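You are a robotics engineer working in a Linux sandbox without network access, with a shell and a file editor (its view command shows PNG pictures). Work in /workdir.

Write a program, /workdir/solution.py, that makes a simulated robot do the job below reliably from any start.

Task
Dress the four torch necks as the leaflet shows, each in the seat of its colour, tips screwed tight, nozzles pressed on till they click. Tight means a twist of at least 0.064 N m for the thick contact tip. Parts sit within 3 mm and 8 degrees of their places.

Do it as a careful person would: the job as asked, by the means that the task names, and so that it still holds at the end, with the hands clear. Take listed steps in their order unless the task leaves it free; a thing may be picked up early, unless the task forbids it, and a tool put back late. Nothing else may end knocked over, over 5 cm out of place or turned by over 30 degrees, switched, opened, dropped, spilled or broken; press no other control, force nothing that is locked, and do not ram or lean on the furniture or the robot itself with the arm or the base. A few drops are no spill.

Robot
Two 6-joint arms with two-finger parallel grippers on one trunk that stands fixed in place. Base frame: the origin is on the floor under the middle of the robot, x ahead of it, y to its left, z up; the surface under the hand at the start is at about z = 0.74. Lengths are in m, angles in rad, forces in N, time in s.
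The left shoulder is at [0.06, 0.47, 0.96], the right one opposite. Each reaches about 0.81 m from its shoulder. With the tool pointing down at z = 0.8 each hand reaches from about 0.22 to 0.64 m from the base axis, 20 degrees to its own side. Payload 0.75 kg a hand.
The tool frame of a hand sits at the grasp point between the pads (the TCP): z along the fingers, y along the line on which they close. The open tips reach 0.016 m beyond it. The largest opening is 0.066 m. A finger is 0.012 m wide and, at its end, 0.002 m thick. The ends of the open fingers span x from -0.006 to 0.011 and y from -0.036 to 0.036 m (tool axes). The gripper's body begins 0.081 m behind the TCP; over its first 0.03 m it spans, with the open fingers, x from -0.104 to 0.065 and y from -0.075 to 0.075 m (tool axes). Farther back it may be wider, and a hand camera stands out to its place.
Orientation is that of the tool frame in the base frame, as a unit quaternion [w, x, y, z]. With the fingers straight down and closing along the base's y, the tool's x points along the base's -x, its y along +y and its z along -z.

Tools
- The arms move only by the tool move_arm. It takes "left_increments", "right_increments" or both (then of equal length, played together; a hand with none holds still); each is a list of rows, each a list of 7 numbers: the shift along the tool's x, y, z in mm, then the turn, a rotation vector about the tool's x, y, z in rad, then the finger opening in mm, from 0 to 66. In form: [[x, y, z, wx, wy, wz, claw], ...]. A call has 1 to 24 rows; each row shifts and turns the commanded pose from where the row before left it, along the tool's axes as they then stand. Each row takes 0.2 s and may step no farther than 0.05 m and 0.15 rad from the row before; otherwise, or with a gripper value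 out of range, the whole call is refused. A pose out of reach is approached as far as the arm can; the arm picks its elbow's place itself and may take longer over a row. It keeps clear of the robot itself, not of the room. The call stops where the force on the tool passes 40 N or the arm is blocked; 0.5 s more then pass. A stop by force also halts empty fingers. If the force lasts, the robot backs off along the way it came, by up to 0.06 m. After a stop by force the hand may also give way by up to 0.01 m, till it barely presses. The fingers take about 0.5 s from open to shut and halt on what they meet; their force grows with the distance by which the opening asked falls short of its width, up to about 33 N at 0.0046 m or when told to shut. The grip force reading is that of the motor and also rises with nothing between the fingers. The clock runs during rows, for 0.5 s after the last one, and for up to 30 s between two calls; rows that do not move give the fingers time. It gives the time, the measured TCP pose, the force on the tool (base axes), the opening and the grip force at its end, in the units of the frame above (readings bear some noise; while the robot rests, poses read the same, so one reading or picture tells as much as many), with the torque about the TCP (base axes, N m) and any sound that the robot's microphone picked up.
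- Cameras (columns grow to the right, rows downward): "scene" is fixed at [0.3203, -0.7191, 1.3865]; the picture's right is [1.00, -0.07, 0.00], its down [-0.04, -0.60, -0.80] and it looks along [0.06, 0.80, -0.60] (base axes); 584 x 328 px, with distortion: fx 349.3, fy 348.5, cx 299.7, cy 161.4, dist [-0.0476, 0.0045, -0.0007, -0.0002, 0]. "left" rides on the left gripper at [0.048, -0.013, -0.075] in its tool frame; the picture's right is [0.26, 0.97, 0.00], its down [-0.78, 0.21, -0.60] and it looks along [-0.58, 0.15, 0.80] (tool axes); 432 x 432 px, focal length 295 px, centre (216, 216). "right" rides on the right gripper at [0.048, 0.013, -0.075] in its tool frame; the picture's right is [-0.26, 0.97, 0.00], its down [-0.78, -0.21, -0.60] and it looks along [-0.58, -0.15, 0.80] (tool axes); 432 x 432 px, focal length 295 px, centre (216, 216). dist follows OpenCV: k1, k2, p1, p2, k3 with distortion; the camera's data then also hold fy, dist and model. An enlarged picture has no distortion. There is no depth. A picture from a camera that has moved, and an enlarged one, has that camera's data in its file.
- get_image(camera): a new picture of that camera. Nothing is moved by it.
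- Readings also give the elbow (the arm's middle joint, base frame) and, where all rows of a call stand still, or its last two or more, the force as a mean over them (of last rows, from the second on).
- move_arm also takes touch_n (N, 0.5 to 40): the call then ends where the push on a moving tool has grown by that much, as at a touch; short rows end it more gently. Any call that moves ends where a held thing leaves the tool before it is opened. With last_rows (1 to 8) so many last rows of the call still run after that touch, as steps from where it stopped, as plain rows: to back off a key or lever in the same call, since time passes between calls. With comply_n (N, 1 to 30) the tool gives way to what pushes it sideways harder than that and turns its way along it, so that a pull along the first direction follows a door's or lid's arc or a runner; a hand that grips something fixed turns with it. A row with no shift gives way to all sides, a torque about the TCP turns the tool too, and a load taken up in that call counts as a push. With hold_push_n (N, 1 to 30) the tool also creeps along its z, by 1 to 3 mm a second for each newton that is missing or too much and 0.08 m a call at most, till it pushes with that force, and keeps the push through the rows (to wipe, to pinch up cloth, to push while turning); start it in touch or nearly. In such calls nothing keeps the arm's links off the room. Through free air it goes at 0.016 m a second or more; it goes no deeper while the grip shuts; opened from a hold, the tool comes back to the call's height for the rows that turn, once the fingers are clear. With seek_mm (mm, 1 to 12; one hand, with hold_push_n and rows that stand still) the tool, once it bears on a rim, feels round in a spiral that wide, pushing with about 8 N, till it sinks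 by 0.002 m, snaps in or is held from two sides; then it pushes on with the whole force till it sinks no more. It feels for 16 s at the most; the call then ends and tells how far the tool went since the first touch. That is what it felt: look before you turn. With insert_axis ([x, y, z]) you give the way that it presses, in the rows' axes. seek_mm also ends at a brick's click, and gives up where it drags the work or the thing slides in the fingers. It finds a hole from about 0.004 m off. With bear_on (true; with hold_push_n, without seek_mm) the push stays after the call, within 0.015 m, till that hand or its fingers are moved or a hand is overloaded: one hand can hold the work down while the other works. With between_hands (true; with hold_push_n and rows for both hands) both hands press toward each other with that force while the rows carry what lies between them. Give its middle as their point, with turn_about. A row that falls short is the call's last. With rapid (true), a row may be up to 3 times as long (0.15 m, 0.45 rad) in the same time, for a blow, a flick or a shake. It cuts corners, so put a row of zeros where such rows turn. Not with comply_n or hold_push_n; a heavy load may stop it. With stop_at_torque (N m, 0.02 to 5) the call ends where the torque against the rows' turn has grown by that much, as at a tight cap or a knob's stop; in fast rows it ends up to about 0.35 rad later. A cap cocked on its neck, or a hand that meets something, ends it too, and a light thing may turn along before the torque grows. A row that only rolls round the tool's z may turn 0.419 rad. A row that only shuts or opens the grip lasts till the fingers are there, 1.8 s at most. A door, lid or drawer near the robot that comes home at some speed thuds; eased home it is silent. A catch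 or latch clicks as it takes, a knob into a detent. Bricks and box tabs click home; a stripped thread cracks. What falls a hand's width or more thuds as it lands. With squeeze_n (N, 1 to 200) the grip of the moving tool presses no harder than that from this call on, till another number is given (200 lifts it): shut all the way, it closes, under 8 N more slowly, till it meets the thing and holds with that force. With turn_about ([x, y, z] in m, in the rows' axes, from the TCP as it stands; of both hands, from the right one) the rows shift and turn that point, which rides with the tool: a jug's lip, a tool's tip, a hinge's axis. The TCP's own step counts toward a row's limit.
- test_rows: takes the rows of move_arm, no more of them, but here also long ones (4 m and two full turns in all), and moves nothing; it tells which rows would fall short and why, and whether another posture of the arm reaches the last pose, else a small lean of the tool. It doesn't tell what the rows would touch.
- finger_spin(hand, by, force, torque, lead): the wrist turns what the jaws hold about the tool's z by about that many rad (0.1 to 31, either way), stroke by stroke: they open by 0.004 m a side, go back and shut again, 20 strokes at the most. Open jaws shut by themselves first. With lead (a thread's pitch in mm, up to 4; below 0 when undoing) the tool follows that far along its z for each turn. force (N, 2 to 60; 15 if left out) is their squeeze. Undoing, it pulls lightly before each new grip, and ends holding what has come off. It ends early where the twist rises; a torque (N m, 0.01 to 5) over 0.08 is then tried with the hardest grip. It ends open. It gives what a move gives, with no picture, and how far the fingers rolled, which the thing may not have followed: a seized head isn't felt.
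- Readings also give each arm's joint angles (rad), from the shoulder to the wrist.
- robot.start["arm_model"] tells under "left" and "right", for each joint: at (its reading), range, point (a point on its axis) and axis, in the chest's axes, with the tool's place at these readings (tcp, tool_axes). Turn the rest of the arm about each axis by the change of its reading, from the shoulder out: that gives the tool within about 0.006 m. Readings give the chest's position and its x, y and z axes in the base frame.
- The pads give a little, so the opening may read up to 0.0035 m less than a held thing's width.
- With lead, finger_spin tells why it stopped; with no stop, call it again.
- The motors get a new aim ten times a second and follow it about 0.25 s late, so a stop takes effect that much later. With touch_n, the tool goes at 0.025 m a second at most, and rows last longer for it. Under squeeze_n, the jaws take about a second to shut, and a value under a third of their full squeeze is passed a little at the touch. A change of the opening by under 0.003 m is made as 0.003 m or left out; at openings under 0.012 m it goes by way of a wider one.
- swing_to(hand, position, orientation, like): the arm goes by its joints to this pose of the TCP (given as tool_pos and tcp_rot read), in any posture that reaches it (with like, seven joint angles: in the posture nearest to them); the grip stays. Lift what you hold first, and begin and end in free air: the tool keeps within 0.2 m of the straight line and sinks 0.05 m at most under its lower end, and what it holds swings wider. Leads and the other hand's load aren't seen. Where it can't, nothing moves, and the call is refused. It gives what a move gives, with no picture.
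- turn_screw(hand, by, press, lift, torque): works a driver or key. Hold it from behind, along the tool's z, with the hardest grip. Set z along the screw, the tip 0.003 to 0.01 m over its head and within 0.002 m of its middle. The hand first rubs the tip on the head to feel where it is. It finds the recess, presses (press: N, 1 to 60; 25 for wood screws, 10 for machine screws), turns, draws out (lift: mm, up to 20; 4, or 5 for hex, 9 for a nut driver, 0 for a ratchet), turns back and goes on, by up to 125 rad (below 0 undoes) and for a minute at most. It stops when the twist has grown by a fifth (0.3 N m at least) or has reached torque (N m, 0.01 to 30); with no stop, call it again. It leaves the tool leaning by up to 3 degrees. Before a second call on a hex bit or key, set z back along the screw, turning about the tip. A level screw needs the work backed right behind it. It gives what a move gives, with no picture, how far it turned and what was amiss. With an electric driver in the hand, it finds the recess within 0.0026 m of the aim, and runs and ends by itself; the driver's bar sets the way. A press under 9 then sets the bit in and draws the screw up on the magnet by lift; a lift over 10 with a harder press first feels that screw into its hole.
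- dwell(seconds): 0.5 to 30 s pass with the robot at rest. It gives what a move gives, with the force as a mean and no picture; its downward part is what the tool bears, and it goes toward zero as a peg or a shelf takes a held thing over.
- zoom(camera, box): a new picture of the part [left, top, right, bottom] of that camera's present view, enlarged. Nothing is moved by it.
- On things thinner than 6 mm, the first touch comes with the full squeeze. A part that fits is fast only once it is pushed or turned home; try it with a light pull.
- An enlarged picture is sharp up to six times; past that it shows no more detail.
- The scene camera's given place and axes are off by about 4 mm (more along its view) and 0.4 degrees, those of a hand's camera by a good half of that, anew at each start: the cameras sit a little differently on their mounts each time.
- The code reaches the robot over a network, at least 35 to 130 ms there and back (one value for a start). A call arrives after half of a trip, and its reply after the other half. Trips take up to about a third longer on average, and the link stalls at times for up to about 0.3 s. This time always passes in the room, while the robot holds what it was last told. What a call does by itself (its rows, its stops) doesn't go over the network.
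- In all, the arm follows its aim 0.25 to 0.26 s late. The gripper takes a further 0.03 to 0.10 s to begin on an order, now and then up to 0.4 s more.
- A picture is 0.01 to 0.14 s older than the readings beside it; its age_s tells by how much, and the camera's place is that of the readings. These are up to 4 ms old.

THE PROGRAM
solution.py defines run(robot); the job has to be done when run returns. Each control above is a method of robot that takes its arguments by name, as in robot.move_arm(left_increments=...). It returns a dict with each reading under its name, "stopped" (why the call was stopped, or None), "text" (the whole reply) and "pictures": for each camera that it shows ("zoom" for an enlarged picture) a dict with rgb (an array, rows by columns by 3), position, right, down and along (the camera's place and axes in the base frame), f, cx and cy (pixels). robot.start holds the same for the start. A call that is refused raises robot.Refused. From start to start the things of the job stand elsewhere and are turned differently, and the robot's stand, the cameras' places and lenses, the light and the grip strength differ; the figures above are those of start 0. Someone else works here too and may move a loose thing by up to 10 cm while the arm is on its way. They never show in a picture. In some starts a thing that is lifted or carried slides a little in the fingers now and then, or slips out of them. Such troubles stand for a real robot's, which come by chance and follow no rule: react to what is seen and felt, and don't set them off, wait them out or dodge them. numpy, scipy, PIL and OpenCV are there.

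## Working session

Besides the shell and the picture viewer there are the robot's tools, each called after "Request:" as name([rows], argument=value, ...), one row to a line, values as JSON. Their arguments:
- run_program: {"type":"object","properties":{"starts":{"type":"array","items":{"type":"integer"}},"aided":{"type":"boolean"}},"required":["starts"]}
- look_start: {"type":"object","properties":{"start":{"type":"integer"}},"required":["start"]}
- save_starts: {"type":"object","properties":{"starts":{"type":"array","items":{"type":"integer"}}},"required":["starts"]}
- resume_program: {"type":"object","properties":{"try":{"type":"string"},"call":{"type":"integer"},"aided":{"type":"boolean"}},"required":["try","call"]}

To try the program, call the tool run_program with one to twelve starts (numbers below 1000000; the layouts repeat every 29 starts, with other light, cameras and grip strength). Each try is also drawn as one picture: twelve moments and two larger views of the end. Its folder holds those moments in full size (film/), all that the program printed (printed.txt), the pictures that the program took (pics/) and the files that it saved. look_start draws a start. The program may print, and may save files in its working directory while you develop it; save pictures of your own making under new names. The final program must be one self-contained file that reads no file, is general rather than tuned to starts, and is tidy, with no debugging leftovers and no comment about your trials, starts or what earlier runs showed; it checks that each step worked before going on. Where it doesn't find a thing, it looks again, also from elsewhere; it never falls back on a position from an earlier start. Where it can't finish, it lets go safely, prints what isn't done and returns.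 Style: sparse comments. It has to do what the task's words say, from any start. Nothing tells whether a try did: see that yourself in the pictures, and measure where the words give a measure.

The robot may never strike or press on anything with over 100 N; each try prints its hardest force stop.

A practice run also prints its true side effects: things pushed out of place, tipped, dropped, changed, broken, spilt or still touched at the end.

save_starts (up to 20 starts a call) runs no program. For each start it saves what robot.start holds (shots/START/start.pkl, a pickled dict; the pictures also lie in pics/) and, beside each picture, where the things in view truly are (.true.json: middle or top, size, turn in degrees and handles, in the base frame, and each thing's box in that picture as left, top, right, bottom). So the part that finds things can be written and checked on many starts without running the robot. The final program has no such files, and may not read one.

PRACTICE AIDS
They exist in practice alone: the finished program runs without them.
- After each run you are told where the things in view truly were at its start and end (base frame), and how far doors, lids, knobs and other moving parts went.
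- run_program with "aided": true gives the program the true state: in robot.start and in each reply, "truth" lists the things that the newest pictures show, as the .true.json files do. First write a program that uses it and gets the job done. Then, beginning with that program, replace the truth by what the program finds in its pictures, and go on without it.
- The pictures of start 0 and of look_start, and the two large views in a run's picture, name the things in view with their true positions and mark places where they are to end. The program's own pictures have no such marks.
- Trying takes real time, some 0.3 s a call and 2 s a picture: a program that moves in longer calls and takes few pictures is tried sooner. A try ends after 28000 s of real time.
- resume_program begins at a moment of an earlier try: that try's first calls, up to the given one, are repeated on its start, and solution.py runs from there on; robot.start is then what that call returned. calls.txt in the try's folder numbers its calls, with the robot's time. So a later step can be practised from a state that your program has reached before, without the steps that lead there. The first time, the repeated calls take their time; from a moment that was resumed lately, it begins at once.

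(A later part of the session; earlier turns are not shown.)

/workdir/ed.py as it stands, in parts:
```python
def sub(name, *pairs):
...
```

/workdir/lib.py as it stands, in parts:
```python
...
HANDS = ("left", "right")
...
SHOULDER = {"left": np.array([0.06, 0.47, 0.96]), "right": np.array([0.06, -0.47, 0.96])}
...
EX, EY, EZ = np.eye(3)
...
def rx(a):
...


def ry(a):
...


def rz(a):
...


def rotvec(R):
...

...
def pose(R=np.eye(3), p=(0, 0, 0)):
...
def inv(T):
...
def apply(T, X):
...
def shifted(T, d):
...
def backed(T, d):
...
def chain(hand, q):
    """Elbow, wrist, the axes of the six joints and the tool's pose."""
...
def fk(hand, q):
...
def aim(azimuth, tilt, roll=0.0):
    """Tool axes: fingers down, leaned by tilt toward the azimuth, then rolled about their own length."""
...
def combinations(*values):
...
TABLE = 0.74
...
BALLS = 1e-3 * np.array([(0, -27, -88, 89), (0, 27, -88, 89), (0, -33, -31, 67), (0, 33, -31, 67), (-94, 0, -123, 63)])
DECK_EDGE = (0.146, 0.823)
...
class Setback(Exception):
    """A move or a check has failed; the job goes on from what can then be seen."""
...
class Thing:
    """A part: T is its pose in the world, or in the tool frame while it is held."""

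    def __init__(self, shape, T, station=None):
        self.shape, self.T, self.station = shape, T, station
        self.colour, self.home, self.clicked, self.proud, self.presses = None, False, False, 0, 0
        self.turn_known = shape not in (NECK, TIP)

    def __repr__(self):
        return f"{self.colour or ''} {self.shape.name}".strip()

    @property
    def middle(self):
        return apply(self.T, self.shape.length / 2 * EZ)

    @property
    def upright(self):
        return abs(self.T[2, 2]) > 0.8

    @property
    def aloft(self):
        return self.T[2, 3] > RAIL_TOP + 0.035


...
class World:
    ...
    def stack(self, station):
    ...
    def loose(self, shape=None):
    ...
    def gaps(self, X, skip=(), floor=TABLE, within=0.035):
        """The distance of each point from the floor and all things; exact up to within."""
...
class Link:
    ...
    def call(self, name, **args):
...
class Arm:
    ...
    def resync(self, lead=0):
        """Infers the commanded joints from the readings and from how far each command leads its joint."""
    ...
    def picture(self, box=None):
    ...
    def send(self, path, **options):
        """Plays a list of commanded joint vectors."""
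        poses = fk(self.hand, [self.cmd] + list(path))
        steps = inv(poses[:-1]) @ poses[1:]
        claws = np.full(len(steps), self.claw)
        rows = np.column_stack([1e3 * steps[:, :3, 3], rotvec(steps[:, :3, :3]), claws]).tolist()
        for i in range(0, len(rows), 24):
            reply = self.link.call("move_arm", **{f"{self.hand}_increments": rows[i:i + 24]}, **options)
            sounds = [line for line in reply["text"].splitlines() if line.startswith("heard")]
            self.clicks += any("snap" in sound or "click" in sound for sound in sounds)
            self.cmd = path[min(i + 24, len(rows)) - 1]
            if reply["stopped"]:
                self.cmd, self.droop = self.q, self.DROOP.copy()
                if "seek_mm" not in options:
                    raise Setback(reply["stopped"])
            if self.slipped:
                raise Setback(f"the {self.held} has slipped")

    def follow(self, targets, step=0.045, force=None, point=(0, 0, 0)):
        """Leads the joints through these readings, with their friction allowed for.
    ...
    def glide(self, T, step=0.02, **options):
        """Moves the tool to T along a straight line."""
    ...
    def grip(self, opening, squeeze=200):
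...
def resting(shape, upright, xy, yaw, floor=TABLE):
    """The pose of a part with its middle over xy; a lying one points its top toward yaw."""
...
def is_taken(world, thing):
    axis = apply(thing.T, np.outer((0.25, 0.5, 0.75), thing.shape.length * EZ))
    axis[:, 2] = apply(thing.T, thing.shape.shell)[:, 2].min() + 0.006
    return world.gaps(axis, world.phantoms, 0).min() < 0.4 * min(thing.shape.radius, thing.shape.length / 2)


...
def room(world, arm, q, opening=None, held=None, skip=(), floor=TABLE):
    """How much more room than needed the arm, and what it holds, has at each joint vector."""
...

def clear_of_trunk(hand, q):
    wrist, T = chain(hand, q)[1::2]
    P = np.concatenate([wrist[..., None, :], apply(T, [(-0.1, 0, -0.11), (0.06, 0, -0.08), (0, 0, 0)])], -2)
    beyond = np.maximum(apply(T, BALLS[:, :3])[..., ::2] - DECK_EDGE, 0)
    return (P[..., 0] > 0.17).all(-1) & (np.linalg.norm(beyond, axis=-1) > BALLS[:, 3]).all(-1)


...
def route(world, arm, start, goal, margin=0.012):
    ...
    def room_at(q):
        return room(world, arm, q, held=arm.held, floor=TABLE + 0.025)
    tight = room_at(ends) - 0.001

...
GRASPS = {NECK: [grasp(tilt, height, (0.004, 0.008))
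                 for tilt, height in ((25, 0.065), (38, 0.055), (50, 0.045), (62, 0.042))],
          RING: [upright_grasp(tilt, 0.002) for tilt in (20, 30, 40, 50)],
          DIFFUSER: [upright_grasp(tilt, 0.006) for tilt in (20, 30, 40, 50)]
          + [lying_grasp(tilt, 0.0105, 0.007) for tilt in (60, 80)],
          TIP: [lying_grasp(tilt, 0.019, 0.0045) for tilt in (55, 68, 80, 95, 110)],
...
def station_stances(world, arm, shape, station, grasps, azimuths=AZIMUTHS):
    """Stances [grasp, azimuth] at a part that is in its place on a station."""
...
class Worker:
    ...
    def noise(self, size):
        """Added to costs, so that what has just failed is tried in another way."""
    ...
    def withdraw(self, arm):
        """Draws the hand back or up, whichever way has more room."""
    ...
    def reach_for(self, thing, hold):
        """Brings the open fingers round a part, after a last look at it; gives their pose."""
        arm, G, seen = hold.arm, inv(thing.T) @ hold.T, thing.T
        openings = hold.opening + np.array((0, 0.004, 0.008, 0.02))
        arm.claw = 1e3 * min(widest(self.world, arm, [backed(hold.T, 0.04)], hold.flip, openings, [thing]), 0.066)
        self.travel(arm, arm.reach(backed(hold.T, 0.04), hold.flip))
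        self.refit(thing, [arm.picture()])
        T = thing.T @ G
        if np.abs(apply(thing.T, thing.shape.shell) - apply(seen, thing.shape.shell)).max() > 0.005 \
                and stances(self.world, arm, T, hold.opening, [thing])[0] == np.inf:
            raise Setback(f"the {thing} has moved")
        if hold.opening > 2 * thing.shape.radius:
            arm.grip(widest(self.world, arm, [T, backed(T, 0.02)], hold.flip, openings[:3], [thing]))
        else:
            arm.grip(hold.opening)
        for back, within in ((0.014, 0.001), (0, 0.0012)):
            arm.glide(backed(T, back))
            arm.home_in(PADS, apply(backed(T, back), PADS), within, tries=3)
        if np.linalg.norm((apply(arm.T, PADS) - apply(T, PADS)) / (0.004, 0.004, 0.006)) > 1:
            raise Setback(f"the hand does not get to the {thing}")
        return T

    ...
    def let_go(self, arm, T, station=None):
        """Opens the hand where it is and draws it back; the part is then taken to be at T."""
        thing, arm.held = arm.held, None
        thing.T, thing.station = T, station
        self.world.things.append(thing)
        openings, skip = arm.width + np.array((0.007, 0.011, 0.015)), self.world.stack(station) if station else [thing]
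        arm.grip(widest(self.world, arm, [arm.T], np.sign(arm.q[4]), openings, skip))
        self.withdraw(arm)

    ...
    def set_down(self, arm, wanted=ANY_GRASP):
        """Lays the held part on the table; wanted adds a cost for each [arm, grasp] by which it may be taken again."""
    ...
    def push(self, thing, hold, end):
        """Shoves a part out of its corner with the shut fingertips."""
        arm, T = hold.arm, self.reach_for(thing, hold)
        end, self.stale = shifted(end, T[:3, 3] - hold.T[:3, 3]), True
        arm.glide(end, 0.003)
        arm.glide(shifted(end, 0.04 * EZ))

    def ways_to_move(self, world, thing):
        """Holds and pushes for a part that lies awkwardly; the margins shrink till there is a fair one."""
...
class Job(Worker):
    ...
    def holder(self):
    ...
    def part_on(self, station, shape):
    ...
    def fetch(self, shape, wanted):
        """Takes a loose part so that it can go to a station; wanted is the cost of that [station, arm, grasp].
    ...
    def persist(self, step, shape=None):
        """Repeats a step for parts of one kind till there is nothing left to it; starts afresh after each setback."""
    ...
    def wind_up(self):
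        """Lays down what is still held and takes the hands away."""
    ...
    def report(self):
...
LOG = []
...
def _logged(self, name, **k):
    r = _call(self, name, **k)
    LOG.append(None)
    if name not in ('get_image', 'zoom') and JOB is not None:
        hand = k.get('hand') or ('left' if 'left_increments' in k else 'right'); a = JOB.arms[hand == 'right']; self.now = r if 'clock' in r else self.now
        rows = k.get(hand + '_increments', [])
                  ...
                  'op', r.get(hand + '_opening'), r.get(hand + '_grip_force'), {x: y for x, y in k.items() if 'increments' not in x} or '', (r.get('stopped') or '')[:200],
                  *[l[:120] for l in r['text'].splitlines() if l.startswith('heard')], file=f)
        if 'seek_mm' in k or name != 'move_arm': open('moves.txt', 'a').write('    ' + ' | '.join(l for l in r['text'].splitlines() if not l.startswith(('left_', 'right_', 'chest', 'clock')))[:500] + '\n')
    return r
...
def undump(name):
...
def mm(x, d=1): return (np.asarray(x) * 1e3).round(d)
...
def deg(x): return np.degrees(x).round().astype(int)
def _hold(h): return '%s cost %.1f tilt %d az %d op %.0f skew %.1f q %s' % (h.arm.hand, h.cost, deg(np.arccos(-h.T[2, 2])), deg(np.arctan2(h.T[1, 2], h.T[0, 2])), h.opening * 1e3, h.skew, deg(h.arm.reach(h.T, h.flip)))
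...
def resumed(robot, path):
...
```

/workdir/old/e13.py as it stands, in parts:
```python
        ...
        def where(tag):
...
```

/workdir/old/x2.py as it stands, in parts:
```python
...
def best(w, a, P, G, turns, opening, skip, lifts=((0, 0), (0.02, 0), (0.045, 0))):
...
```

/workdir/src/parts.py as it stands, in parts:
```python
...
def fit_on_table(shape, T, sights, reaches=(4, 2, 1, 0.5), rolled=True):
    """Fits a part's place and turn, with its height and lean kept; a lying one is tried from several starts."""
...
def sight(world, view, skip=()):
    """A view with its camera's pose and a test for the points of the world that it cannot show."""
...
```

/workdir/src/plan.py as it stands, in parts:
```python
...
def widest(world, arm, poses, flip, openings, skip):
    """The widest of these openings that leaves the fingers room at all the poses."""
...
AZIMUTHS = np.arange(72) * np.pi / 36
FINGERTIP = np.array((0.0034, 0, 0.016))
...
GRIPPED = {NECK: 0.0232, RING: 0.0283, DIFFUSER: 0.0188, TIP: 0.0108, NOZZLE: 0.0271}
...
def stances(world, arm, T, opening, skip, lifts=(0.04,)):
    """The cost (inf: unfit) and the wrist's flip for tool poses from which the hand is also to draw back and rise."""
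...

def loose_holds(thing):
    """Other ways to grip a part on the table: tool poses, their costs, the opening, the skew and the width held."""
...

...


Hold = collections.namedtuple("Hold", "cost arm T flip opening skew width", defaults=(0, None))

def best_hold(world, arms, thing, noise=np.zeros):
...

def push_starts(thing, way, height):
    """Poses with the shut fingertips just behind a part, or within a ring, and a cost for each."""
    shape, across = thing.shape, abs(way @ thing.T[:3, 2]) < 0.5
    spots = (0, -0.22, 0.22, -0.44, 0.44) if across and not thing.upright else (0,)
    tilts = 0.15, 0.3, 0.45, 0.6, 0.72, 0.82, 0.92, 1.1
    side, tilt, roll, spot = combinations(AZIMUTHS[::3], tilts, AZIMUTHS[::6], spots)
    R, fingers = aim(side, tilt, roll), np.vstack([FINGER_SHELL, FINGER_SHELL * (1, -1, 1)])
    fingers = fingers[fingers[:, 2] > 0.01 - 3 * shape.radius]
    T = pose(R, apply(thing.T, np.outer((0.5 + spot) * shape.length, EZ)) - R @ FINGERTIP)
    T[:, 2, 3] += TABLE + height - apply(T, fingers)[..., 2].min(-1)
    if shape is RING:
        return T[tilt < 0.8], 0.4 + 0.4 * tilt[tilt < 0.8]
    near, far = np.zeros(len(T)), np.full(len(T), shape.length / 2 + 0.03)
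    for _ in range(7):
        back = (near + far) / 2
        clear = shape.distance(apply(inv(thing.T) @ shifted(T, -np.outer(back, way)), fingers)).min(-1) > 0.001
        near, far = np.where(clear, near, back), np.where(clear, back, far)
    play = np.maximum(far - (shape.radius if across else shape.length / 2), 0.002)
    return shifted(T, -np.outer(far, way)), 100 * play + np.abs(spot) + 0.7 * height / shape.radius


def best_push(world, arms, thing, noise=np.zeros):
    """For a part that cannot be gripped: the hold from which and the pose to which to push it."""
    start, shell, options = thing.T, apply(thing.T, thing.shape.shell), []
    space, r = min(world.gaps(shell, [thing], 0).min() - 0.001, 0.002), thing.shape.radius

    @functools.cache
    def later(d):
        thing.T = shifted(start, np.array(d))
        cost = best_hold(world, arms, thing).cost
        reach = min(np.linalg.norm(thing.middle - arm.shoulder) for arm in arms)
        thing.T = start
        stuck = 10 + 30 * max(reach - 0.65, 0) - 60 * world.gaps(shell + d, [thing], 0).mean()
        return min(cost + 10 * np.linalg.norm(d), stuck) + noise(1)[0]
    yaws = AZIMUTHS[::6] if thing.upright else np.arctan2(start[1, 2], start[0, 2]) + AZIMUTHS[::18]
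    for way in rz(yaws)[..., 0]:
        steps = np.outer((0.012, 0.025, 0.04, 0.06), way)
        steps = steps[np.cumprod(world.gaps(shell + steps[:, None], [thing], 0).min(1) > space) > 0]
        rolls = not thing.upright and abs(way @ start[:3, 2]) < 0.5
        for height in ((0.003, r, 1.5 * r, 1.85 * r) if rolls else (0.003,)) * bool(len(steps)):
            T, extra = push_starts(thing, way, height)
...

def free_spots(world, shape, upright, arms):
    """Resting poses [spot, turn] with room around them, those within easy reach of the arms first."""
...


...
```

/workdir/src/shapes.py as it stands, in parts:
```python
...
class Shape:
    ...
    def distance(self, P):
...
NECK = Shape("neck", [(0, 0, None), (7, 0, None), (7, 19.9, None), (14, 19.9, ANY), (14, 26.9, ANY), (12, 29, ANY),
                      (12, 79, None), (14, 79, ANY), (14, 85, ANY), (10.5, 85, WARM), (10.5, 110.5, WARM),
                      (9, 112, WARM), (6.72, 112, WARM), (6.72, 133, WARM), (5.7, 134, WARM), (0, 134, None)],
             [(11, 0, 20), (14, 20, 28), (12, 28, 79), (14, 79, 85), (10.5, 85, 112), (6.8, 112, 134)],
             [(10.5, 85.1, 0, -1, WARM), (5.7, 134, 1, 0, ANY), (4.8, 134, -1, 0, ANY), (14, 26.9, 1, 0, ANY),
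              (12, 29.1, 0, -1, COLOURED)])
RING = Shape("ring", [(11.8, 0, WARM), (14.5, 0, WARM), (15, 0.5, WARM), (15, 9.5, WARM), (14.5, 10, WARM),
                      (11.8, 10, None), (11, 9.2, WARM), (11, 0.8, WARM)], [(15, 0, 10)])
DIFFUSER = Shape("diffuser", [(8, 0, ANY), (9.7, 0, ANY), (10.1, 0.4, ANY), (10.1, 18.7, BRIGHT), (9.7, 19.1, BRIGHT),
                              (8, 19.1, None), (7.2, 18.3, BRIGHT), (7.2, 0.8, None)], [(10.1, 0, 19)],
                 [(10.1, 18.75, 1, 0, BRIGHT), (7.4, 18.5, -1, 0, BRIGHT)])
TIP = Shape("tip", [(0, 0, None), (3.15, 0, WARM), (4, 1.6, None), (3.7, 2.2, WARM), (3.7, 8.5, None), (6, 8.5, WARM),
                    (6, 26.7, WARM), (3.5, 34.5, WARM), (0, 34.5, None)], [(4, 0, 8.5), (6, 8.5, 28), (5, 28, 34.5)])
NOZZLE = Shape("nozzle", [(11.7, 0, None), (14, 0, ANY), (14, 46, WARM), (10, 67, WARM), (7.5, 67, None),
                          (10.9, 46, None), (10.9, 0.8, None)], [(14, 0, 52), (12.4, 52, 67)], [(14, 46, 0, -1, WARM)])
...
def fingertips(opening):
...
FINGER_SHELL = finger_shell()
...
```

```bash
cd /workdir && cat src/parts.py | sed -n 60,151p; cat ed.py; grep -n "def ease" -A12 src/kin.py
```

```text
    E = E[E[:, 2] < 0.0185]
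    out = np.cross(E[:, 3:6], E[:, :3] - eye)
    E[:, 6:9] = out / np.linalg.norm(out, axis=1)[:, None] * np.sign((out * E[:, 6:9]).sum(1))[:, None]
    E[:, :3] += 0.001 * E[:, 6:9]
    return E[~behind_post(E[:, :3], eye, (0, 0), 0.0146, 0.0196, 0.027)]


def fit_in_hand(shape, T, views, reaches, spread=0.004, extra=None):
    """Fits a held part's pose in the tool frame; the pads keep it near their middle plane."""
    sights = [(v, v.arm.mount, lambda X, eye, v=v: behind_fingers(X, eye, v.opening)) for v in views]
    pivot = apply(T, np.clip(apply(inv(T), 0.008 * EZ)[2], 0, shape.length) * EZ)
    across = unit(np.cross(T[:3, 2], EY + 1e-6 * EX))

    def place(x):
        R = rot(x[3] * EY) @ rot(x[4] * across) @ rot(x[5] * T[:3, 2])
        return pose(p=pivot + x[:3]) @ pose(R) @ shifted(T, -pivot)

    def fit(along=0, aside=0, swing=0):
        x, _, z = along * T[:3, 2] + aside * across
        spreads = [spread, 0.001, spread, 25 * spread, 0.04, 0.2 if extra else 1e-6]
        return fit_shape(shape, sights, place, spreads, reaches, extra, (x, 0, z, swing, 0, 0))
    fits = [fit()]
    if fits[0][1] < 0.75 and not extra:
        slides, swing = (np.arange(-0.03, 0.007, 0.006), 0.2) if shape is NECK else ((-0.005, 0, 0.005), 0.35)
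        fits += map(fit, *combinations(slides, (-0.005, 0, 0.005), (-swing, 0, swing)))
    return max(fits, key=lambda f: f[1] - 0.002 * np.sum((offset(T, f[0]) * (250, 250, 250, 5, 5, 5)) ** 2))


class Stack:
    """The upper end of a neck with what is on it, to be fitted as one."""

    length = 0.24

    def __init__(self, parts):
        self.parts = [(t.shape, pose(p=LEVELS[t.shape][2] * EZ)) for t in parts]

    def edges(self, eye, pitch):
        E = []
        for shape, T in self.parts:
            own = moved(T, shape.edges(eye - T[:3, 3], pitch))
            hidden = [other.covers(P, own[:, :3], eye) for other, P in self.parts if other is not shape]
            E.append(own[~np.any(hidden + [own[:, 2] < 0.078], 0)])
        return np.vstack(E)


class Socket:
    """The mouth of an empty seat and its label, in the frame of a neck that stands in it."""

    length = 2 * FOOT

    @staticmethod
    def edges(eye, pitch):
        mouth, label = FOOT * EZ, LABELS[0] - SEATS[0] + FOOT * EZ
        return np.vstack([rect_edge(mouth, 0.0075, 0.0097, DARK, 14, 16), rect_edge(label, 0.0076, 0.0201, DARK, 6, 16),
                          rect_edge(label, 0.0057, 0.0182, BRIGHT, 6, 16)])


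def fit_shifted(shape, T, sights, spread, reaches=(3, 1.5, 0.8, 0.5)):
    """Fits a place near T, from several starts; the farther off a fit ends, the more edges it has to find."""
    across = unit(np.cross(T[:3, 3] - sights[0][1][:3, 3], EZ))
    starts = [0, -0.0025 * across, 0.0025 * across, -0.0018 * EZ, 0.0018 * EZ]
    fits = [fit_shape(shape, sights, lambda x: shifted(T, x), spread, reaches, start=start) for start in starts]
    return max(fits, key=lambda fit: fit[1] - 0.003 * np.sum(((fit[0] - T)[:3, 3] / spread) ** 2))


def fit_askew(shape, base, heights, sights):
    """Fits a part that hangs on the neck at base, starting from these heights and from a lean to each side."""
    def fit(height, lean, side):
        def place(x):
            return base @ pose(rot(x[3] * EX + x[4] * EY), x[:3] + (height + 0.005) * EZ) @ pose(p=-0.005 * EZ)
        start = np.array((0, 0, 0, np.cos(side), np.sin(side))) * lean
        return fit_shape(shape, sights, place, [0.005] * 3 + [0.6] * 2, (4, 2, 1, 0.5), start=start)
    return max(map(fit, *combinations(heights, (0.1, 0.4, 0.9), range(6))), key=support)


def find_foot(T, view):
    """Turns a held neck about its length until its foot matches the picture."""
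    def match(P):
        E = moved(P, foot_edges(apply(inv(P), view.arm.mount[:3, 3])))
        i, uv, n = view.find_edges(E, 5, view.arm.mount, False)
        return np.exp(-((view.project(E[i, :3], view.arm.mount) - uv) * n).sum(1) ** 2 / 18).sum() / len(E)
    return max(T @ pose(rz(np.arange(0, np.pi, 0.07))), key=match)


def sight(world, view, skip=()):
    """A view with its camera's pose and a test for the points of the world that it cannot show."""
    tool, held = view.T @ inv(view.arm.mount), view.arm.held

    def hidden(X, eye):
        out = world.hidden(X, eye, skip) | behind_fingers(apply(inv(tool), X), apply(inv(tool), eye), view.opening)
        return out | held.shape.covers(tool @ held.T, X, eye) if held else out
    return view, view.T, hidden
def sub(name, *pairs):
    p = f'src/{name}.py'; s = open(p).read()
    for a, b in pairs:
        assert s.count(a) == 1, (name, a, s.count(a))
        s = s.replace(a, b)
    open(p, 'w').write(s)
149:def ease(q):
150-    """From 0 at a joint limit or a singular posture to 1 well away from them; -1 out of reach."""
151-    parts = [np.abs(q[..., 4]) / 0.5, (q[..., 2] - 0.42) / 0.45, np.minimum(q - Q_LOW, Q_HIGH - q).min(-1) / 0.4]
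152-    return np.nan_to_num(np.minimum(np.min(parts, 0), 1), nan=-1)
153-
154-
155-def aim(azimuth, tilt, roll=0.0):
156-    """Tool axes: fingers down, leaned by tilt toward the azimuth, then rolled about their own length."""
157-    return rz(azimuth) @ ry(np.pi - tilt) @ rz(roll)
158-
159-
160-def combinations(*values):
161-    return [g.ravel() for g in np.meshgrid(*values, indexing="ij")]
```

```bash
cd /workdir && python - <<'E'
from ed import sub
sub('arm', ('''        poses = fk(self.hand, [self.cmd] + list(path))
        steps = inv(poses[:-1]) @ poses[1:]
        claws = np.full(len(steps), self.claw)
        rows = np.column_stack([1e3 * steps[:, :3, 3], rotvec(steps[:, :3, :3]), claws]).tolist()
        for i in range(0, len(rows), 24):
            reply = self.link.call("move_arm", **{f"{self.hand}_increments": rows[i:i + 24]}, **options)
''','''        while path:
            # No call ends near the straight wrist, from where the arm might go on in its other posture.
            n = len(path) if len(path) <= 24 else max(range(24, 12, -1), key=lambda n: min(abs(path[n - 1][4]), 0.25))
            poses = fk(self.hand, [self.cmd] + path[:n])
            steps = inv(poses[:-1]) @ poses[1:]
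            rows = np.column_stack([1e3 * steps[:, :3, 3], rotvec(steps[:, :3, :3]), np.full(n, self.claw)])
            reply = self.link.call("move_arm", **{f"{self.hand}_increments": rows.tolist()}, **options)
'''),
('''            self.cmd = path[min(i + 24, len(rows)) - 1]
''','''            self.cmd, path = path[n - 1], path[n:]
'''),
('''                    raise Setback(reply["stopped"])
''','''                    raise Setback(reply["stopped"])
            elif "out of reach" in reply["text"]:
                self.resync()
                path = []
'''))
sub('skills', ('''        openings, skip = arm.width + np.array((0.007, 0.011, 0.015)), self.world.stack(station) if station else [thing]
''','''        openings = max(arm.width, 2 * thing.shape.radius - 0.001) + np.array((0.007, 0.011, 0.015))
        skip = self.world.stack(station) if station else [thing]
'''))
sub('parts', ('.sum() / len(E)','.sum() / (len(E) + 1)'))
sub('plan', ('''def clear_of_trunk(hand, q):
    wrist, T = chain(hand, q)[1::2]
    P = np.concatenate([wrist[..., None, :], apply(T, [(-0.1, 0, -0.11), (0.06, 0, -0.08), (0, 0, 0)])], -2)
    beyond = np.maximum(apply(T, BALLS[:, :3])[..., ::2] - DECK_EDGE, 0)
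    return (P[..., 0] > 0.17).all(-1) & (np.linalg.norm(beyond, axis=-1) > BALLS[:, 3]).all(-1)
''','''def deck_gap(T):
    beyond = np.maximum(apply(T, BALLS[:, :3])[..., ::2] - DECK_EDGE, 0)
    return (np.linalg.norm(beyond, axis=-1) - BALLS[:, 3]).min(-1)


def clear_of_trunk(hand, q):
    wrist, T = chain(hand, q)[1::2]
    P = np.concatenate([wrist[..., None, :], apply(T, [(-0.1, 0, -0.11), (0.06, 0, -0.08), (0, 0, 0)])], -2)
    return (P[..., 0] > 0.17).all(-1) & (deck_gap(T) > 0)
'''),
('''        return room(world, arm, q, held=arm.held, floor=TABLE + 0.025)
''','''        return np.minimum(room(world, arm, q, held=arm.held, floor=TABLE + 0.025), deck_gap(fk(arm.hand, q)) + margin)
'''))
sub('dev', ("if l.startswith('heard')], file=f)","if l.startswith('heard') or 'out of reach' in l], file=f)"),("*[l[:120] for","*[l[:170] for"))
E
./mk r1.py; grep -n "\.send(" src/*.py; cat > t1.py <<'E'
exec(open('off.py').read())
for q in ([-76,46.6,64.3,-15.1,33.7,30.6],[-72,35,89,-12,22,11],[-75,48,55,47,88,93]):
    print(deck_gap(fk('left',np.radians(q))))
for h in HANDS: print(deck_gap(pose(aim(0, 0), SHOULDER[h] + (0.22, 0, 0.09))))
E
python t1.py
```

```text
src/arm.py:181:        self.send(path + [last])
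src/arm.py:229:        self.send([self.cmd] * 2, hold_push_n=8, seek_mm=3, insert_axis=(-self.T[2, :3]).tolist())
src/arm.py:235:        self.send([self.cmd] * 2, squeeze_n=squeeze)
-0.009812286824864125
-0.004413774177633639
0.05357154398631521
0.2237232360854564
0.2237232360854564
```

```bash
cd /workdir && R=runs/055_start62; awk -F'[# ]' '($2>=130 && $2<=140) || ($2>=254 && $2<=264)' $R/moves.txt | cut -c1-150; awk -F'[# ]' '($2>=125 && $2<=160) || ($2>=253 && $2<=296)' $R/notes.txt | cut -c1-130 | grep -v SURVEY; ls $R/f013*.jpg $R/f025*.jpg
```

```text
#130 306.2 r n9 p [ 59.4  13.5 800.6] q [28.  51.  63.  30.6 56.5 19.9] F [9.1, 5.2, -1.5] M [0.01, 0.05, 0.01] op 0.0201 0.2  
#132 307.7 r n2 p [ 59.4  12.8 800.4] q [28.  50.9 63.1 30.3 56.5 19.8] F [6.1, 3.2, -1.4] M [0.03, 0.01, -0.04] op 0.0 24.8 {'squeeze_n': 200} 
#133 309.3 r n5 p [ 57.8  27.1 780.3] q [29.4 54.  61.1 30.6 54.7 19.8] F [-7.7, -5.5, 2.2] M [-0.03, 0.03, 0.1] op 0.0 25.7  
#134 310.3 r n2 p [ 59.9  26.  778.9] q [29.2 54.4 60.7 30.7 54.8 19.7] F [-7.3, -4.0, 2.7] M [-0.05, -0.14, 0.01] op 0.0 25.6  
#135 311.2 r n2 p [ 59.5  26.2 779.1] q [29.2 54.4 60.7 30.8 54.9 19.7] F [-2.6, -1.4, -0.2] M [-0.03, -0.02, -0.04] op 0.0 25.2  
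#136 312.4 r n3 p [ 58.4  34.3 767.4] q [30.  56.1 59.6 30.8 53.6 20.4] F [-8.5, -5.1, 2.4] M [-0.07, 0.02, 0.09] op 0.0 25.3  
#137 313.4 r n2 p [ 58.5  33.6 766.5] q [30.1 56.1 59.6 30.5 53.6 20.5] F [5.4, 2.7, -1.0] M [0.03, 0.06, 0.08] op 0.0 25.2  
#138 317.4 r n17 p [100.3  17.7 763.9] q [26.4 64.4 43.4 29.4 62.4 20.7] F [4.3, 2.4, 0.5] M [-0.07, 0.03, 0.02] op 0.0 24.8  
#139 319.0 r n5 p [ 98.5  17.5 803.1] q [26.4 60.6 43.4 28.6 66.3 22.5] F [8.9, 3.7, -3.4] M [0.1, -0.05, 0.02] op 0.0 25.4  
#140 322.4 r n14 p [ 92.6   2.1 977.1] q [ 28.7  42.9  42.7  15.9  75.9 126.4] F [4.3, 1.7, -1.7] M [0.03, 0.0, 0.08] op 0.066 0.1  
#254 790.4 r n11 p [ 54.9  15.5 800.4] q [29.9 46.9 71.  28.2 46.7  5. ] F [8.9, 4.7, -3.1] M [-0.07, 0.07, 0.01] op 0.0196 0.0  
#256 791.8 r n2 p [ 55.3  15.1 800.4] q [29.9 46.7 71.4 28.  46.1  4.8] F [7.6, 4.3, -2.8] M [0.03, 0.11, 0.0] op 0.0 25.5 {'squeeze_n': 200} 
#257 793.2 r n4 p [ 57.1  27.  781.1] q [31.  49.9 69.2 28.4 44.2  4.7] F [-6.4, -4.1, 2.1] M [-0.02, 0.13, -0.01] op 0.0 25.3  
#258 794.2 r n2 p [ 57.2  27.2 780.1] q [31.  50.  69.2 28.4 44.   4.5] F [-1.8, -1.4, 1.9] M [0.04, 0.11, -0.04] op 0.0 26.0  
#259 795.2 r n2 p [ 57.4  26.6 779.7] q [31.  50.1 69.1 28.1 44.1  4.5] F [3.6, 2.1, -1.0] M [0.05, 0.05, -0.03] op 0.0 26.3  
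#260 796.2 r n2 p [ 56.3  27.  778.9] q [31.  50.1 69.3 28.4 44.1  4.1] F [3.9, 2.3, 0.2] M [-0.08, 0.05, -0.02] op 0.0 25.5  
#261 797.4 r n3 p [ 56.   33.4 765.5] q [31.6 52.4 67.4 28.5 43.9  5. ] F [-7.1, -5.2, 1.5] M [-0.02, 0.07, 0.08] op 0.0 25.7  
#262 798.3 r n2 p [ 58.   33.8 767.5] q [31.5 52.4 67.1 28.4 44.   5.2] F [-3.9, -3.3, -0.7] M [-0.03, 0.05, 0.05] op 0.0 26.2  
#263 799.3 r n2 p [ 58.4  32.4 766.2] q [31.3 52.5 67.1 28.5 44.   5.2] F [-3.8, -1.1, 1.4] M [0.0, -0.04, -0.04] op 0.0 25.6  
#264 803.1 r n16 p [ 85.   21.5 763.9] q [28.9 56.5 59.4 27.7 48.5  5. ] F [-9.4, -5.1, 2.7] M [0.06, -0.03, -0.07] op 0.0 25.0  
#126 236   table tip 0.93/105 [-0.6 -2.1  3.8]
#126 236 INSPECT tip [ 50.  25. 746.]
#129 274   table tip 0.60/105 [ -0.6   1.  -55.6]
#129 274   table tip 0.93/105 [  1.4   0.4 -61.8]
#129 274 DRAG tip [ 50.  26. 746.] right cost 2.9 tilt 26 az 90 op 0 skew 0.0 q [30 56 59 31 54 20] from [ 55.  40. 752.] to [ 95.
#131 306   table tip 0.85/91 [  0.3   0.1 -10.7]
#152 339 INSPECT tip [ 46.  19. 746.]
#155 376   table tip 0.56/105 [ 5.1  5.7 88.6]
#155 376   table tip 0.93/105 [ 2.4  7.1 85.7]
#155 376 DRAG tip [ 50.  26. 746.] right cost 2.9 tilt 26 az 75 op 0 skew 0.0 q [32 52 67 28 44  5] from [ 55.  40. 754.] to [ 95.
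#157 409   table tip 0.83/71 [-0.1 -0.   2. ]
#253 758   table tip 0.49/105 [  0.5   7.5 -53.1]
#253 758   table tip 0.95/105 [  2.4   7.6 -47.4]
#253 758 DRAG tip [ 53.  24. 746.] right cost 2.5 tilt 26 az 75 op 0 skew 0.0 q [31 53 67 28 44  5] from [ 57.  39. 751.] to [ 83.
#255 790   table tip 0.80/83 [ 0.1 -0.1 -2.8]
#278 826 INSPECT tip [ 66.  19. 746.]
#281 862   table tip 0.54/105 [ -0.2   0.2 -69.1]
#281 862   table tip 0.95/105 [  1.9  -0.3 -58.4]
#281 862 TAKE tip [ 67.  19. 746.] right cost 0.8 tilt 11 az 72 op 18 skew 0.0 q [ 33  60  50  11  62 -38]
#283 896   table tip 0.89/99 [-0.3  0.2  0.9]
#294 910   width 10.9
#294 910 SETDOWN tip
#295 910   hand tip 0.91/56 [-0.6 -0.2  0.7  0.8 12.9  3.8] 
runs/055_start62/f0131_table84.jpg
runs/055_start62/f0253_table48.jpg
runs/055_start62/f0253_table95.jpg
runs/055_start62/f0255_table79.jpg
```

```bash
cd /workdir && python - <<'E'
from ed import sub
s=open('src/plan.py').read()
a=s.index('def loose_holds'); b=s.index('Hold = collections')
s=s[:a]+'''def holds_at(thing, turns, sways, spots, depth):
    """Tool poses whose fingertips are a given depth beyond these spots of a part's axis, and a cost for each."""
    headings = np.arctan2(thing.T[1, 2], thing.T[0, 2]) + turns
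    leans = np.linspace(-1.14, 1.14, 49 if thing.upright else 25)
    heading, lean, sway, spot = combinations(headings, leans, sways, spots)
    R = ry(np.pi - lean)
    edge = np.column_stack([0.0034 + np.clip(0.0075 * lean, -0.003, 0.003), 0 * lean, np.full(len(lean), 0.016)])
    p = np.outer(depth / 2 * np.tan(lean), EX) - depth * EZ - (R @ edge[..., None])[..., 0]
    T = pose(rz(heading) @ rx(sway), apply(thing.T, np.outer(spot, EZ))) @ pose(R, p)
    return T, np.abs(sway) + 0.3 * np.abs(lean) + 20 * np.abs(spot - np.median(spots))


def loose_holds(thing):
    """Other ways to grip a part on the table: tool poses, their costs, the opening, the skew and the width held."""
    shape, r, width = thing.shape, thing.shape.posts[:, 0].max(), GRIPPED[thing.shape]
    if thing.upright:
        for depth in (0.003, 0.0045, 0.006):
            T, cost = holds_at(thing, AZIMUTHS[::2], (0, -0.15, 0.15), [shape.length], depth)
            yield T, cost + 200 * (0.006 - depth), 2 * r + 0.006, 0, width
        return
    spots = {TIP: (0.013, 0.018, 0.023), NOZZLE: (0.006, 0.015, 0.028, 0.035, 0.042), NECK: (0.045, 0.065)}
    spots = spots.get(shape, [shape.length / 2])
    for skew in (0, -0.35, 0.35, -0.7, 0.7):
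        T, cost = holds_at(thing, skew + AZIMUTHS[::36], (0, -0.15, 0.15, -0.3, 0.3), spots, max(0.0035, 0.45 * r))
        yield T, cost + 2 * skew ** 2, 2 * r / np.cos(skew) + 0.01 * abs(np.tan(skew)) + 0.006, skew, width
    if shape in (TIP, DIFFUSER):
        for skew in (0, -0.15, 0.15):
            T, cost = holds_at(thing, skew + AZIMUTHS[18::36], [0], [shape.length / 2], 0.0035)
            yield T, cost + 0.4 + 3 * abs(skew), shape.length + 0.008, skew, shape.length - 0.001


'''+s[b:]
a=s.index('def push_starts'); b=s.index('def free_spots')
s=s[:a]+'''def push_starts(thing, way, height):
    """Poses with the shut fingertips just behind a part, or within a ring, and a cost for each."""
    shape, across = thing.shape, abs(way @ thing.T[:3, 2]) < 0.5
    spots = (0, -0.22, 0.22, -0.44, 0.44) if across and not thing.upright else (0,)
    tilts = 0.15, 0.3, 0.45, 0.6, 0.72, 0.82, 0.92, 1.1
    side, tilt, roll, spot = combinations(AZIMUTHS[::3], tilts, AZIMUTHS[::6], spots)
    R, fingers = aim(side, tilt, roll), np.vstack([FINGER_SHELL, FINGER_SHELL * (1, -1, 1)])
    fingers = fingers[fingers[:, 2] > 0.01 - 3 * shape.radius]
    T = pose(R, apply(thing.T, np.outer((0.5 + spot) * shape.length, EZ)) - R @ FINGERTIP)
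    T[:, 2, 3] += thing.lowest + height - apply(T, fingers)[..., 2].min(-1)
    if shape is RING and thing.upright:
        return T[tilt < 0.9], 0.4 + 0.4 * tilt[tilt < 0.9]

    def gap(back):
        return shape.distance(apply(inv(thing.T) @ shifted(T, -np.outer(back, way)), fingers)).min(-1)
    near, far = np.zeros(len(T)), np.full(len(T), shape.length / 2 + 0.03)
    bites = gap(near) < -0.003
    for _ in range(7):
        back = (near + far) / 2
        clear = gap(back) > 0.001
        near, far = np.where(clear, near, back), np.where(clear, back, far)
    play = np.maximum(far - (shape.radius if across else shape.length / 2), 0.002)
    cost = 100 * play + np.abs(spot) + (height / shape.radius) ** 2
    return shifted(T, -np.outer(far, way))[bites], cost[bites]


def shoves(thing, way):
    """How to set the fingers to a part to move it this way: poses, their costs, the opening and an added shift."""
    shape, r = thing.shape, thing.shape.radius
    rolls = not thing.upright and abs(way @ thing.T[:3, 2]) < 0.5
    for height in (0.003, r, 1.5 * r) if rolls else (0.003,):
        yield *push_starts(thing, way, height), 0, 0.003 * way - min(height - 0.003, 0.003) * EZ
    if not thing.upright:
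        # A shallow pinch from well to the side will do for dragging, though not for lifting.
        spot, r = (0.063, 0.0115) if shape is NOZZLE else (shape.length / 2, r)
        T, cost = holds_at(thing, AZIMUTHS[::36], np.linspace(-0.8, 0.8, 11), [spot], 0.002)
        yield T, cost / 2, 2 * r + 0.004, 0.002 * EZ


def best_push(world, arms, thing, noise=np.zeros):
    """For a part that cannot be lifted: the hold from which and the pose to which to push or drag it."""
    start, shell, options = thing.T, apply(thing.T, thing.shape.shell), []
    space = min(world.gaps(shell, [thing], 0).min() - 0.001, 0.002)

    @functools.cache
    def later(d):
        thing.T = shifted(start, np.array(d))
        cost = best_hold(world, arms, thing).cost
        reach = min(np.linalg.norm(thing.middle - arm.shoulder) for arm in arms)
        thing.T = start
        stuck = 10 + 30 * max(reach - 0.65, 0) - 60 * world.gaps(shell + d, [thing], 0).mean()
        return min(cost + 10 * np.linalg.norm(d), stuck) + noise(1)[0]
    yaws = AZIMUTHS[::6] if thing.upright else np.arctan2(start[1, 2], start[0, 2]) + AZIMUTHS[::18]
    for way in rz(yaws)[..., 0]:
        steps = np.outer((0.012, 0.025, 0.04, 0.06), way)
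        steps = steps[np.cumprod(world.gaps(shell + steps[:, None], [thing], 0).min(1) > space) > 0]
        for (T, extra, opening, more), arm in itertools.product(shoves(thing, way) if len(steps) else (), arms):
            cost, flip = stances(world, arm, T, opening, [thing])
            for k in np.argsort(cost + extra + noise(len(T)))[:min(np.isfinite(cost).sum(), 24):4]:
                ends = shifted(T[k], steps + more)
                free = np.cumprod(stances(world, arm, ends, opening, [thing])[0] < np.inf) > 0
                options += [(Hold(cost[k] + extra[k] + later(tuple(d)), arm, T[k], flip[k], opening), end)
                            for end, d in zip(ends[free], steps)]
    return min(options, key=lambda o: o[0].cost, default=(Hold(np.inf, *[None] * 4), None))


'''+s[b:]
open('src/plan.py','w').write(s)
sub('world',('''    @property
    def upright(self):''','''    @property
    def lowest(self):
        return apply(self.T, self.shape.shell)[:, 2].min()

    @property
    def upright(self):'''))
sub('find',('''apply(thing.T, thing.shape.shell)[:, 2].min() + 0.006''','thing.lowest + 0.006'))
sub('skills',('''        if hold.opening > 2 * thing.shape.radius:
            arm.grip(widest(self.world, arm, [T, backed(T, 0.02)], hold.flip, openings[:3], [thing]))
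        else:
            arm.grip(hold.opening)
''','''        arm.grip(hold.opening and widest(self.world, arm, [T, backed(T, 0.02)], hold.flip, openings[:3], [thing]))
'''),
('''        """Shoves a part out of its corner with the shut fingertips."""
        arm, T = hold.arm, self.reach_for(thing, hold)
        end, self.stale = shifted(end, T[:3, 3] - hold.T[:3, 3]), True
        arm.glide(end, 0.003)
        arm.glide(shifted(end, 0.04 * EZ))
''','''        """Shoves a part out of its corner with the shut fingertips, or pinches it and drags it out."""
        arm, T = hold.arm, self.reach_for(thing, hold)
        place, shift, self.stale = thing.T, (end - hold.T)[:3, 3], True
        if hold.opening:
            arm.grip(0, 12)
        arm.glide(shifted(T, shift), 0.003)
        if hold.opening:
            thing.T = shifted(place, shift * (1, 1, 0))
            arm.grip(hold.opening + 0.003)
            self.withdraw(arm)
        else:
            arm.glide(shifted(T, shift + 0.04 * EZ))
        T, share, _ = fit_on_table(thing.shape, place, [sight(self.world, arm.picture(), [thing])])
        if share > 0.5 and np.abs(apply(T, thing.shape.shell) - apply(place, thing.shape.shell)).max() < 0.004:
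            raise Setback(f"the {thing} does not give way")
'''))
E
./mk r1.py; sed -n 1,58p src/parts.py | grep -n "def fit_on_table" -A26; sed -n '/^class Shape/,/def edges/p' src/shapes.py | head -40
```

```text
40:def fit_on_table(shape, T, sights, reaches=(4, 2, 1, 0.5), rolled=True):
41-    """Fits a part's place and turn, with its height and lean kept; a lying one is tried from several starts."""
42-    middle, upright = apply(T, shape.length / 2 * EZ), abs(T[2, 2]) > 0.8
43-    pivot = apply(T, 0.056 * EZ) if shape is NOZZLE else middle
44-
45-    def fit(along, aside, yaw):
46-        start = pivot + along * T[:3, 2] + aside * np.cross(EZ, T[:3, 2])
47-
48-        def place(x):
49-            return pose(rz(yaw + x[2]), start + (x[0], x[1], 0)) @ shifted(T, -pivot)
50-        return fit_shape(shape, sights, place, [0.006, 0.006, 1e-6 if upright else 0.3], reaches)
51-    yaws = (0.4, -0.4, 0.8, -0.8, 1.2, -1.2, 1.6) if shape is DIFFUSER else (-0.2, 0.2, -0.4, 0.4)
52-    starts = [(0, 0, 0), (-0.006, 0, 0), (0.006, 0, 0)] + [(0, 0, yaw) for yaw in yaws]
53-    starts += [(0, aside, 0) for aside in (-0.006, 0.006, -0.012, 0.012)] * rolled
54-    return max((fit(*start) for start in starts[:1 if upright else None]), key=support)
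55-
56-
57-def foot_edges(eye):
58-    """The outline of a neck's foot, a box with rounded edges."""
class Shape:
    """A body of revolution about z, with the origin at its lower end. Sizes are given in mm.

    profile: corners (r, z, look of the face that follows), round the section with the body on the left;
    posts: cylinders (r, z0, z1) that enclose it; marks: circles (r, z, outward r, outward z, look) on its faces.
    """

    def __init__(self, name, profile, posts, marks=()):
        self.name = name
        self.corners = 1e-3 * np.array([p[:2] for p in profile], float)
        self.looks = [p[2] for p in profile]
        self.posts = 1e-3 * np.array(posts, float)
        self.marks = marks
        self.radius, self.length = self.corners.max(0)
        d = np.roll(self.corners, -1, 0) - self.corners
        self.normals = np.column_stack([d[:, 1], -d[:, 0]]) / np.linalg.norm(d, axis=1)[:, None]
        section = np.zeros((int(self.length * 1e4) + 12, int(self.radius * 1e4) + 12), np.uint8)
        cv2.fillPoly(section, [np.round(self.corners * 1e4 + (0, 5)).astype(np.int32)], 1)
        self.section = cv2.erode(section, np.ones((5, 5), np.uint8))
        self.shell = np.vstack([circle_edge(z * EZ, r, 0, 12)[:, :3] for r, z0, z1 in self.posts
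                                for z in np.linspace(z0, z1, int((z1 - z0) / 0.009) + 2)])

    def distance(self, P):
        rho, z = np.hypot(P[..., 0], P[..., 1]), P[..., 2]
        out = np.inf
        for r, z0, z1 in self.posts:
            a, b = rho - r, np.maximum(z0 - z, z - z1)
            out = np.minimum(out, np.hypot(np.maximum(a, 0), np.maximum(b, 0)) + np.minimum(np.maximum(a, b), 0))
        return out

    def covers(self, T, X, eye):
        P, e = apply(inv(T), X), apply(inv(T), eye)
        return np.any([behind_post(P, e, (0, 0), r + 0.0006, z0, z1) for r, z0, z1 in self.posts], 0)

    def hides(self, X, eye):
        d = eye - X
        steps = np.arange(0.001, np.hypot(self.length, 2 * self.radius), 0.001)
        P = X[:, None] + steps[:, None] * (d / np.linalg.norm(d, axis=1)[:, None])[:, None]
        rows = np.clip(P[..., 2] * 1e4 + 5, 0, len(self.section) - 1).astype(int)
        cols = np.minimum(np.hypot(P[..., 0], P[..., 1]) * 1e4, self.section.shape[1] - 1).astype(int)
```

```bash
cd /workdir && cat > t1.py <<'E'
exec(open('off.py').read())
import glob,time
R='runs/055_start67'
f=[x for x in sorted(glob.glob(R+'/state*.pkl')) if int(x[-8:-4])<=1407][-1]; print(f)
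j=undump(f); w=j.world; t=w.loose()[0]
def show(j,t):
    t0=time.time(); ways=j.ways_to_move(j.world,t); c,d,h,e=ways[0]
    print(t,mm(t.middle,0),'yaw',deg(np.arctan2(t.T[1,2],t.T[0,2])),'cost %.1f daring %s'%(c,d),_hold(h) if c<np.inf else '',None if e is None else mm((e-h.T)[:3,3],0),'%.0fs'%(time.time()-t0),flush=True)
for x,y,yaw in eval(sys.argv[1]):
    t.T=resting(NOZZLE,False,(x,y),yaw); show(j,t)
E
(timeout 400 python t1.py "[(-0.0495,-0.028,-1.57),(-0.055,-0.028,-1.57),(-0.0495,0.08,-1.57)]" > o1.txt 2>&1 &) ; cat > t2.py <<'E'
exec(open('t1.py').read().split("R='runs")[0]); exec('def show'+open('t1.py').read().split("def show")[1].split('for x,y')[0])
j=undump('runs/047_start32/state0280.pkl')
for s,shape in (('s0310',RING),('s0737',TIP)):
    j.world=undump('runs/054_start32/%s.pkl'%s)[0]
    for t in j.world.loose(shape):
        if t.middle[2]>0.77: show(j,t)
E
timeout 400 python t2.py; sleep 20; cat o1.txt
```

```text
ring [ 12.  -7. 776.] yaw 0 cost 2.6 daring 0 left cost 2.6 tilt 47 az -15 op 0 skew 0.0 q [-52  55  68  60  32  39] [-63.   0.   0.] 36s
tip [ 27. -55. 778.] yaw 45 cost 13.5 daring 1 right cost 11.5 tilt 63 az 15 op 0 skew 0.0 q [  52   50   89   70  -40 -105] [11. 11.  0.] 39s
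runs/055_start67/state1407.pkl
nozzle [-50. -28. 754.] yaw -90 cost 2.9 daring 0 right cost 2.9 tilt 46 az 0 op 27 skew 0.0 q [  41   35  119   73  -30 -125] [-12.  -0.   2.] 51s
nozzle [-55. -28. 754.] yaw -90 cost 1.6 daring 0 right cost 1.6 tilt 37 az -9 op 27 skew 0.0 q [ 41  34 112 -73  30  21] [-12.  -0.   2.] 45s
```

```bash
cd /workdir && cat o1.txt | tail -1; ls runs/055_start67/state14[0-9][0-9].pkl; cat > r3.py <<'E'

_spots = free_spots
def to_rail(job, y, yaw):
    global free_spots
    arm = job.holder(); t = arm.held
    free_spots = lambda *a: [np.array([resting(t.shape, False, (-0.072, y), yaw)])]
    try: job.set_down(arm)
    finally: free_spots = _spots
    T, extra = push_starts(t, EX, 0.003); best = (np.inf,)
    for a in job.arms:
        c, f = stances(job.world, a, T, 0, [t]); k = (c + extra).argmin()
        if c[k] + extra[k] < best[0]: best = Hold(c[k] + extra[k], a, T[k], f[k], 0)
    job.push(t, best, shifted(best.T, (-0.0495 - t.middle[0] + 0.001) * EX))
def run(robot):
    try:
        job = resumed(robot, STATE); w = job.world
        seat = next(s for s in w.seats if not job.part_on(s, NOZZLE))
        wanted = np.array([[station_stances(w, a, NOZZLE, seat, GRASPS[NOZZLE], AZIMUTHS[::2])[0].min(-1) for a in job.arms]])
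        def step():
            if job.holder(): return False
            job.fetch(NOZZLE, wanted); return True
        for y, yaw in PLACES + [(None, None)]:
            n0 = len(LOG); job.persist(step, NOZZLE); print('taken', n0, len(LOG))
            if y is not None:
                try: to_rail(job, y, yaw)
                except (Setback, ValueError, AttributeError, IndexError) as e: print('to_rail', repr(e))
        job.persist(functools.partial(job.next_part, NOZZLE, TIP), NOZZLE); job.wind_up(); job.report()
    except Exception:
        traceback.print_exc(file=sys.stdout)
PLACES = [(0.02, 1.57), (0.11, -1.57), (-0.11, 1.57)]
STATE = '/workdir/runs/055_start67/state1456.pkl'
E
./mk r3.py
```

```text
nozzle [-55. -28. 754.] yaw -90 cost 1.6 daring 0 right cost 1.6 tilt 37 az -9 op 27 skew 0.0 q [ 41  34 112 -73  30  21] [-12.  -0.   2.] 45s
runs/055_start67/state1407.pkl
runs/055_start67/state1430.pkl
runs/055_start67/state1456.pkl
runs/055_start67/state1481.pkl
```

Request:
resume_program(try="055_start67", call=1456)

```text
start 67: the program ran to its end; ended at 3263 s after 229 calls; force stops 0; side effects: none; picture: runs/056_start67/film.png
truly, at the start (base frame, m): white torch neck middle [0.5, 0.065, 0.811], turned -70.0 degrees; insulator ring middle [0.46, -0.047, 0.745], turned -167.0 degrees; gas diffuser middle [0.416, -0.316, 0.749], turned -74.0 degrees; blue torch neck middle [0.36, 0.065, 0.811], turned -125.0 degrees; insulator ring middle [0.316, -0.01, 0.745], turned -49.0 degrees; gas diffuser middle [0.598, -0.3, 0.749], turned -29.0 degrees; red torch neck middle [0.57, 0.065, 0.811], turned -30.0 degrees; insulator ring middle [0.352, -0.266, 0.745], turned -69.0 degrees; gas diffuser middle [0.595, -0.151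, 0.749], turned -33.0 degrees; green torch neck middle [0.43, 0.065, 0.811], turned -90.0 degrees; insulator ring middle [0.423, -0.391, 0.745], turned 96.0 degrees; gas diffuser middle [0.551, -0.428, 0.749], turned -10.0 degrees; thick contact tip middle [0.435, 0.156, 0.746], turned -13.0 degrees; wide gas nozzle middle [0.488, -0.484, 0.754], turned -175.0 degrees; thick contact tip middle [0.379, -0.051, 0.746], turned 120.0 degrees; wide gas nozzle middle [0.323, -0.18, 0.754], turned -171.0 degrees
truly, at the end (base frame, m): white torch neck middle [0.525, -0.072, 0.819], turned -92.0 degrees; insulator ring middle [0.525, -0.144, 0.842], turned -156.0 degrees; blue torch neck middle [0.525, -0.144, 0.819], turned -91.0 degrees; insulator ring middle [0.525, -0.072, 0.842], turned -91.0 degrees; red torch neck middle [0.525, -0.216, 0.819], turned -91.0 degrees; insulator ring middle [0.525, -0.288, 0.842], turned 29.0 degrees; green torch neck middle [0.525, -0.288, 0.819], turned -91.0 degrees; insulator ring middle [0.526, -0.216, 0.842], turned -89.0 degrees; wide gas nozzle middle [0.525, -0.288, 0.88], turned -161.0 degrees; wide gas nozzle middle [0.526, -0.144, 0.881], turned 175.0 degrees; wide gas nozzle middle [0.525, -0.215, 0.881], turned -160.0 degrees; wide gas nozzle middle [0.525, -0.072, 0.881], turned -114.0 degrees; yellow roll box middle [0.335, -0.64, 0.755], turned -82.0 degrees; blue tip box middle [0.33, -0.738, 0.752], turned -96.0 degrees; orange nozzle box middle [0.425, -0.725, 0.755], turned -86.0 degrees; shipping label middle [0.55, -0.685, 0.815], turned -90.0 degrees
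setback: the nozzle is not where it was seen
setback: the nozzle is not where it was seen
taken 1456 1657
to_rail Setback('there is no free spot for the nozzle')
taken 1658 1658
to_rail Setback('there is no free spot for the nozzle')
taken 1659 1659
to_rail Setback('there is no free spot for the nozzle')
taken 1660 1660
All four necks are dressed.
```

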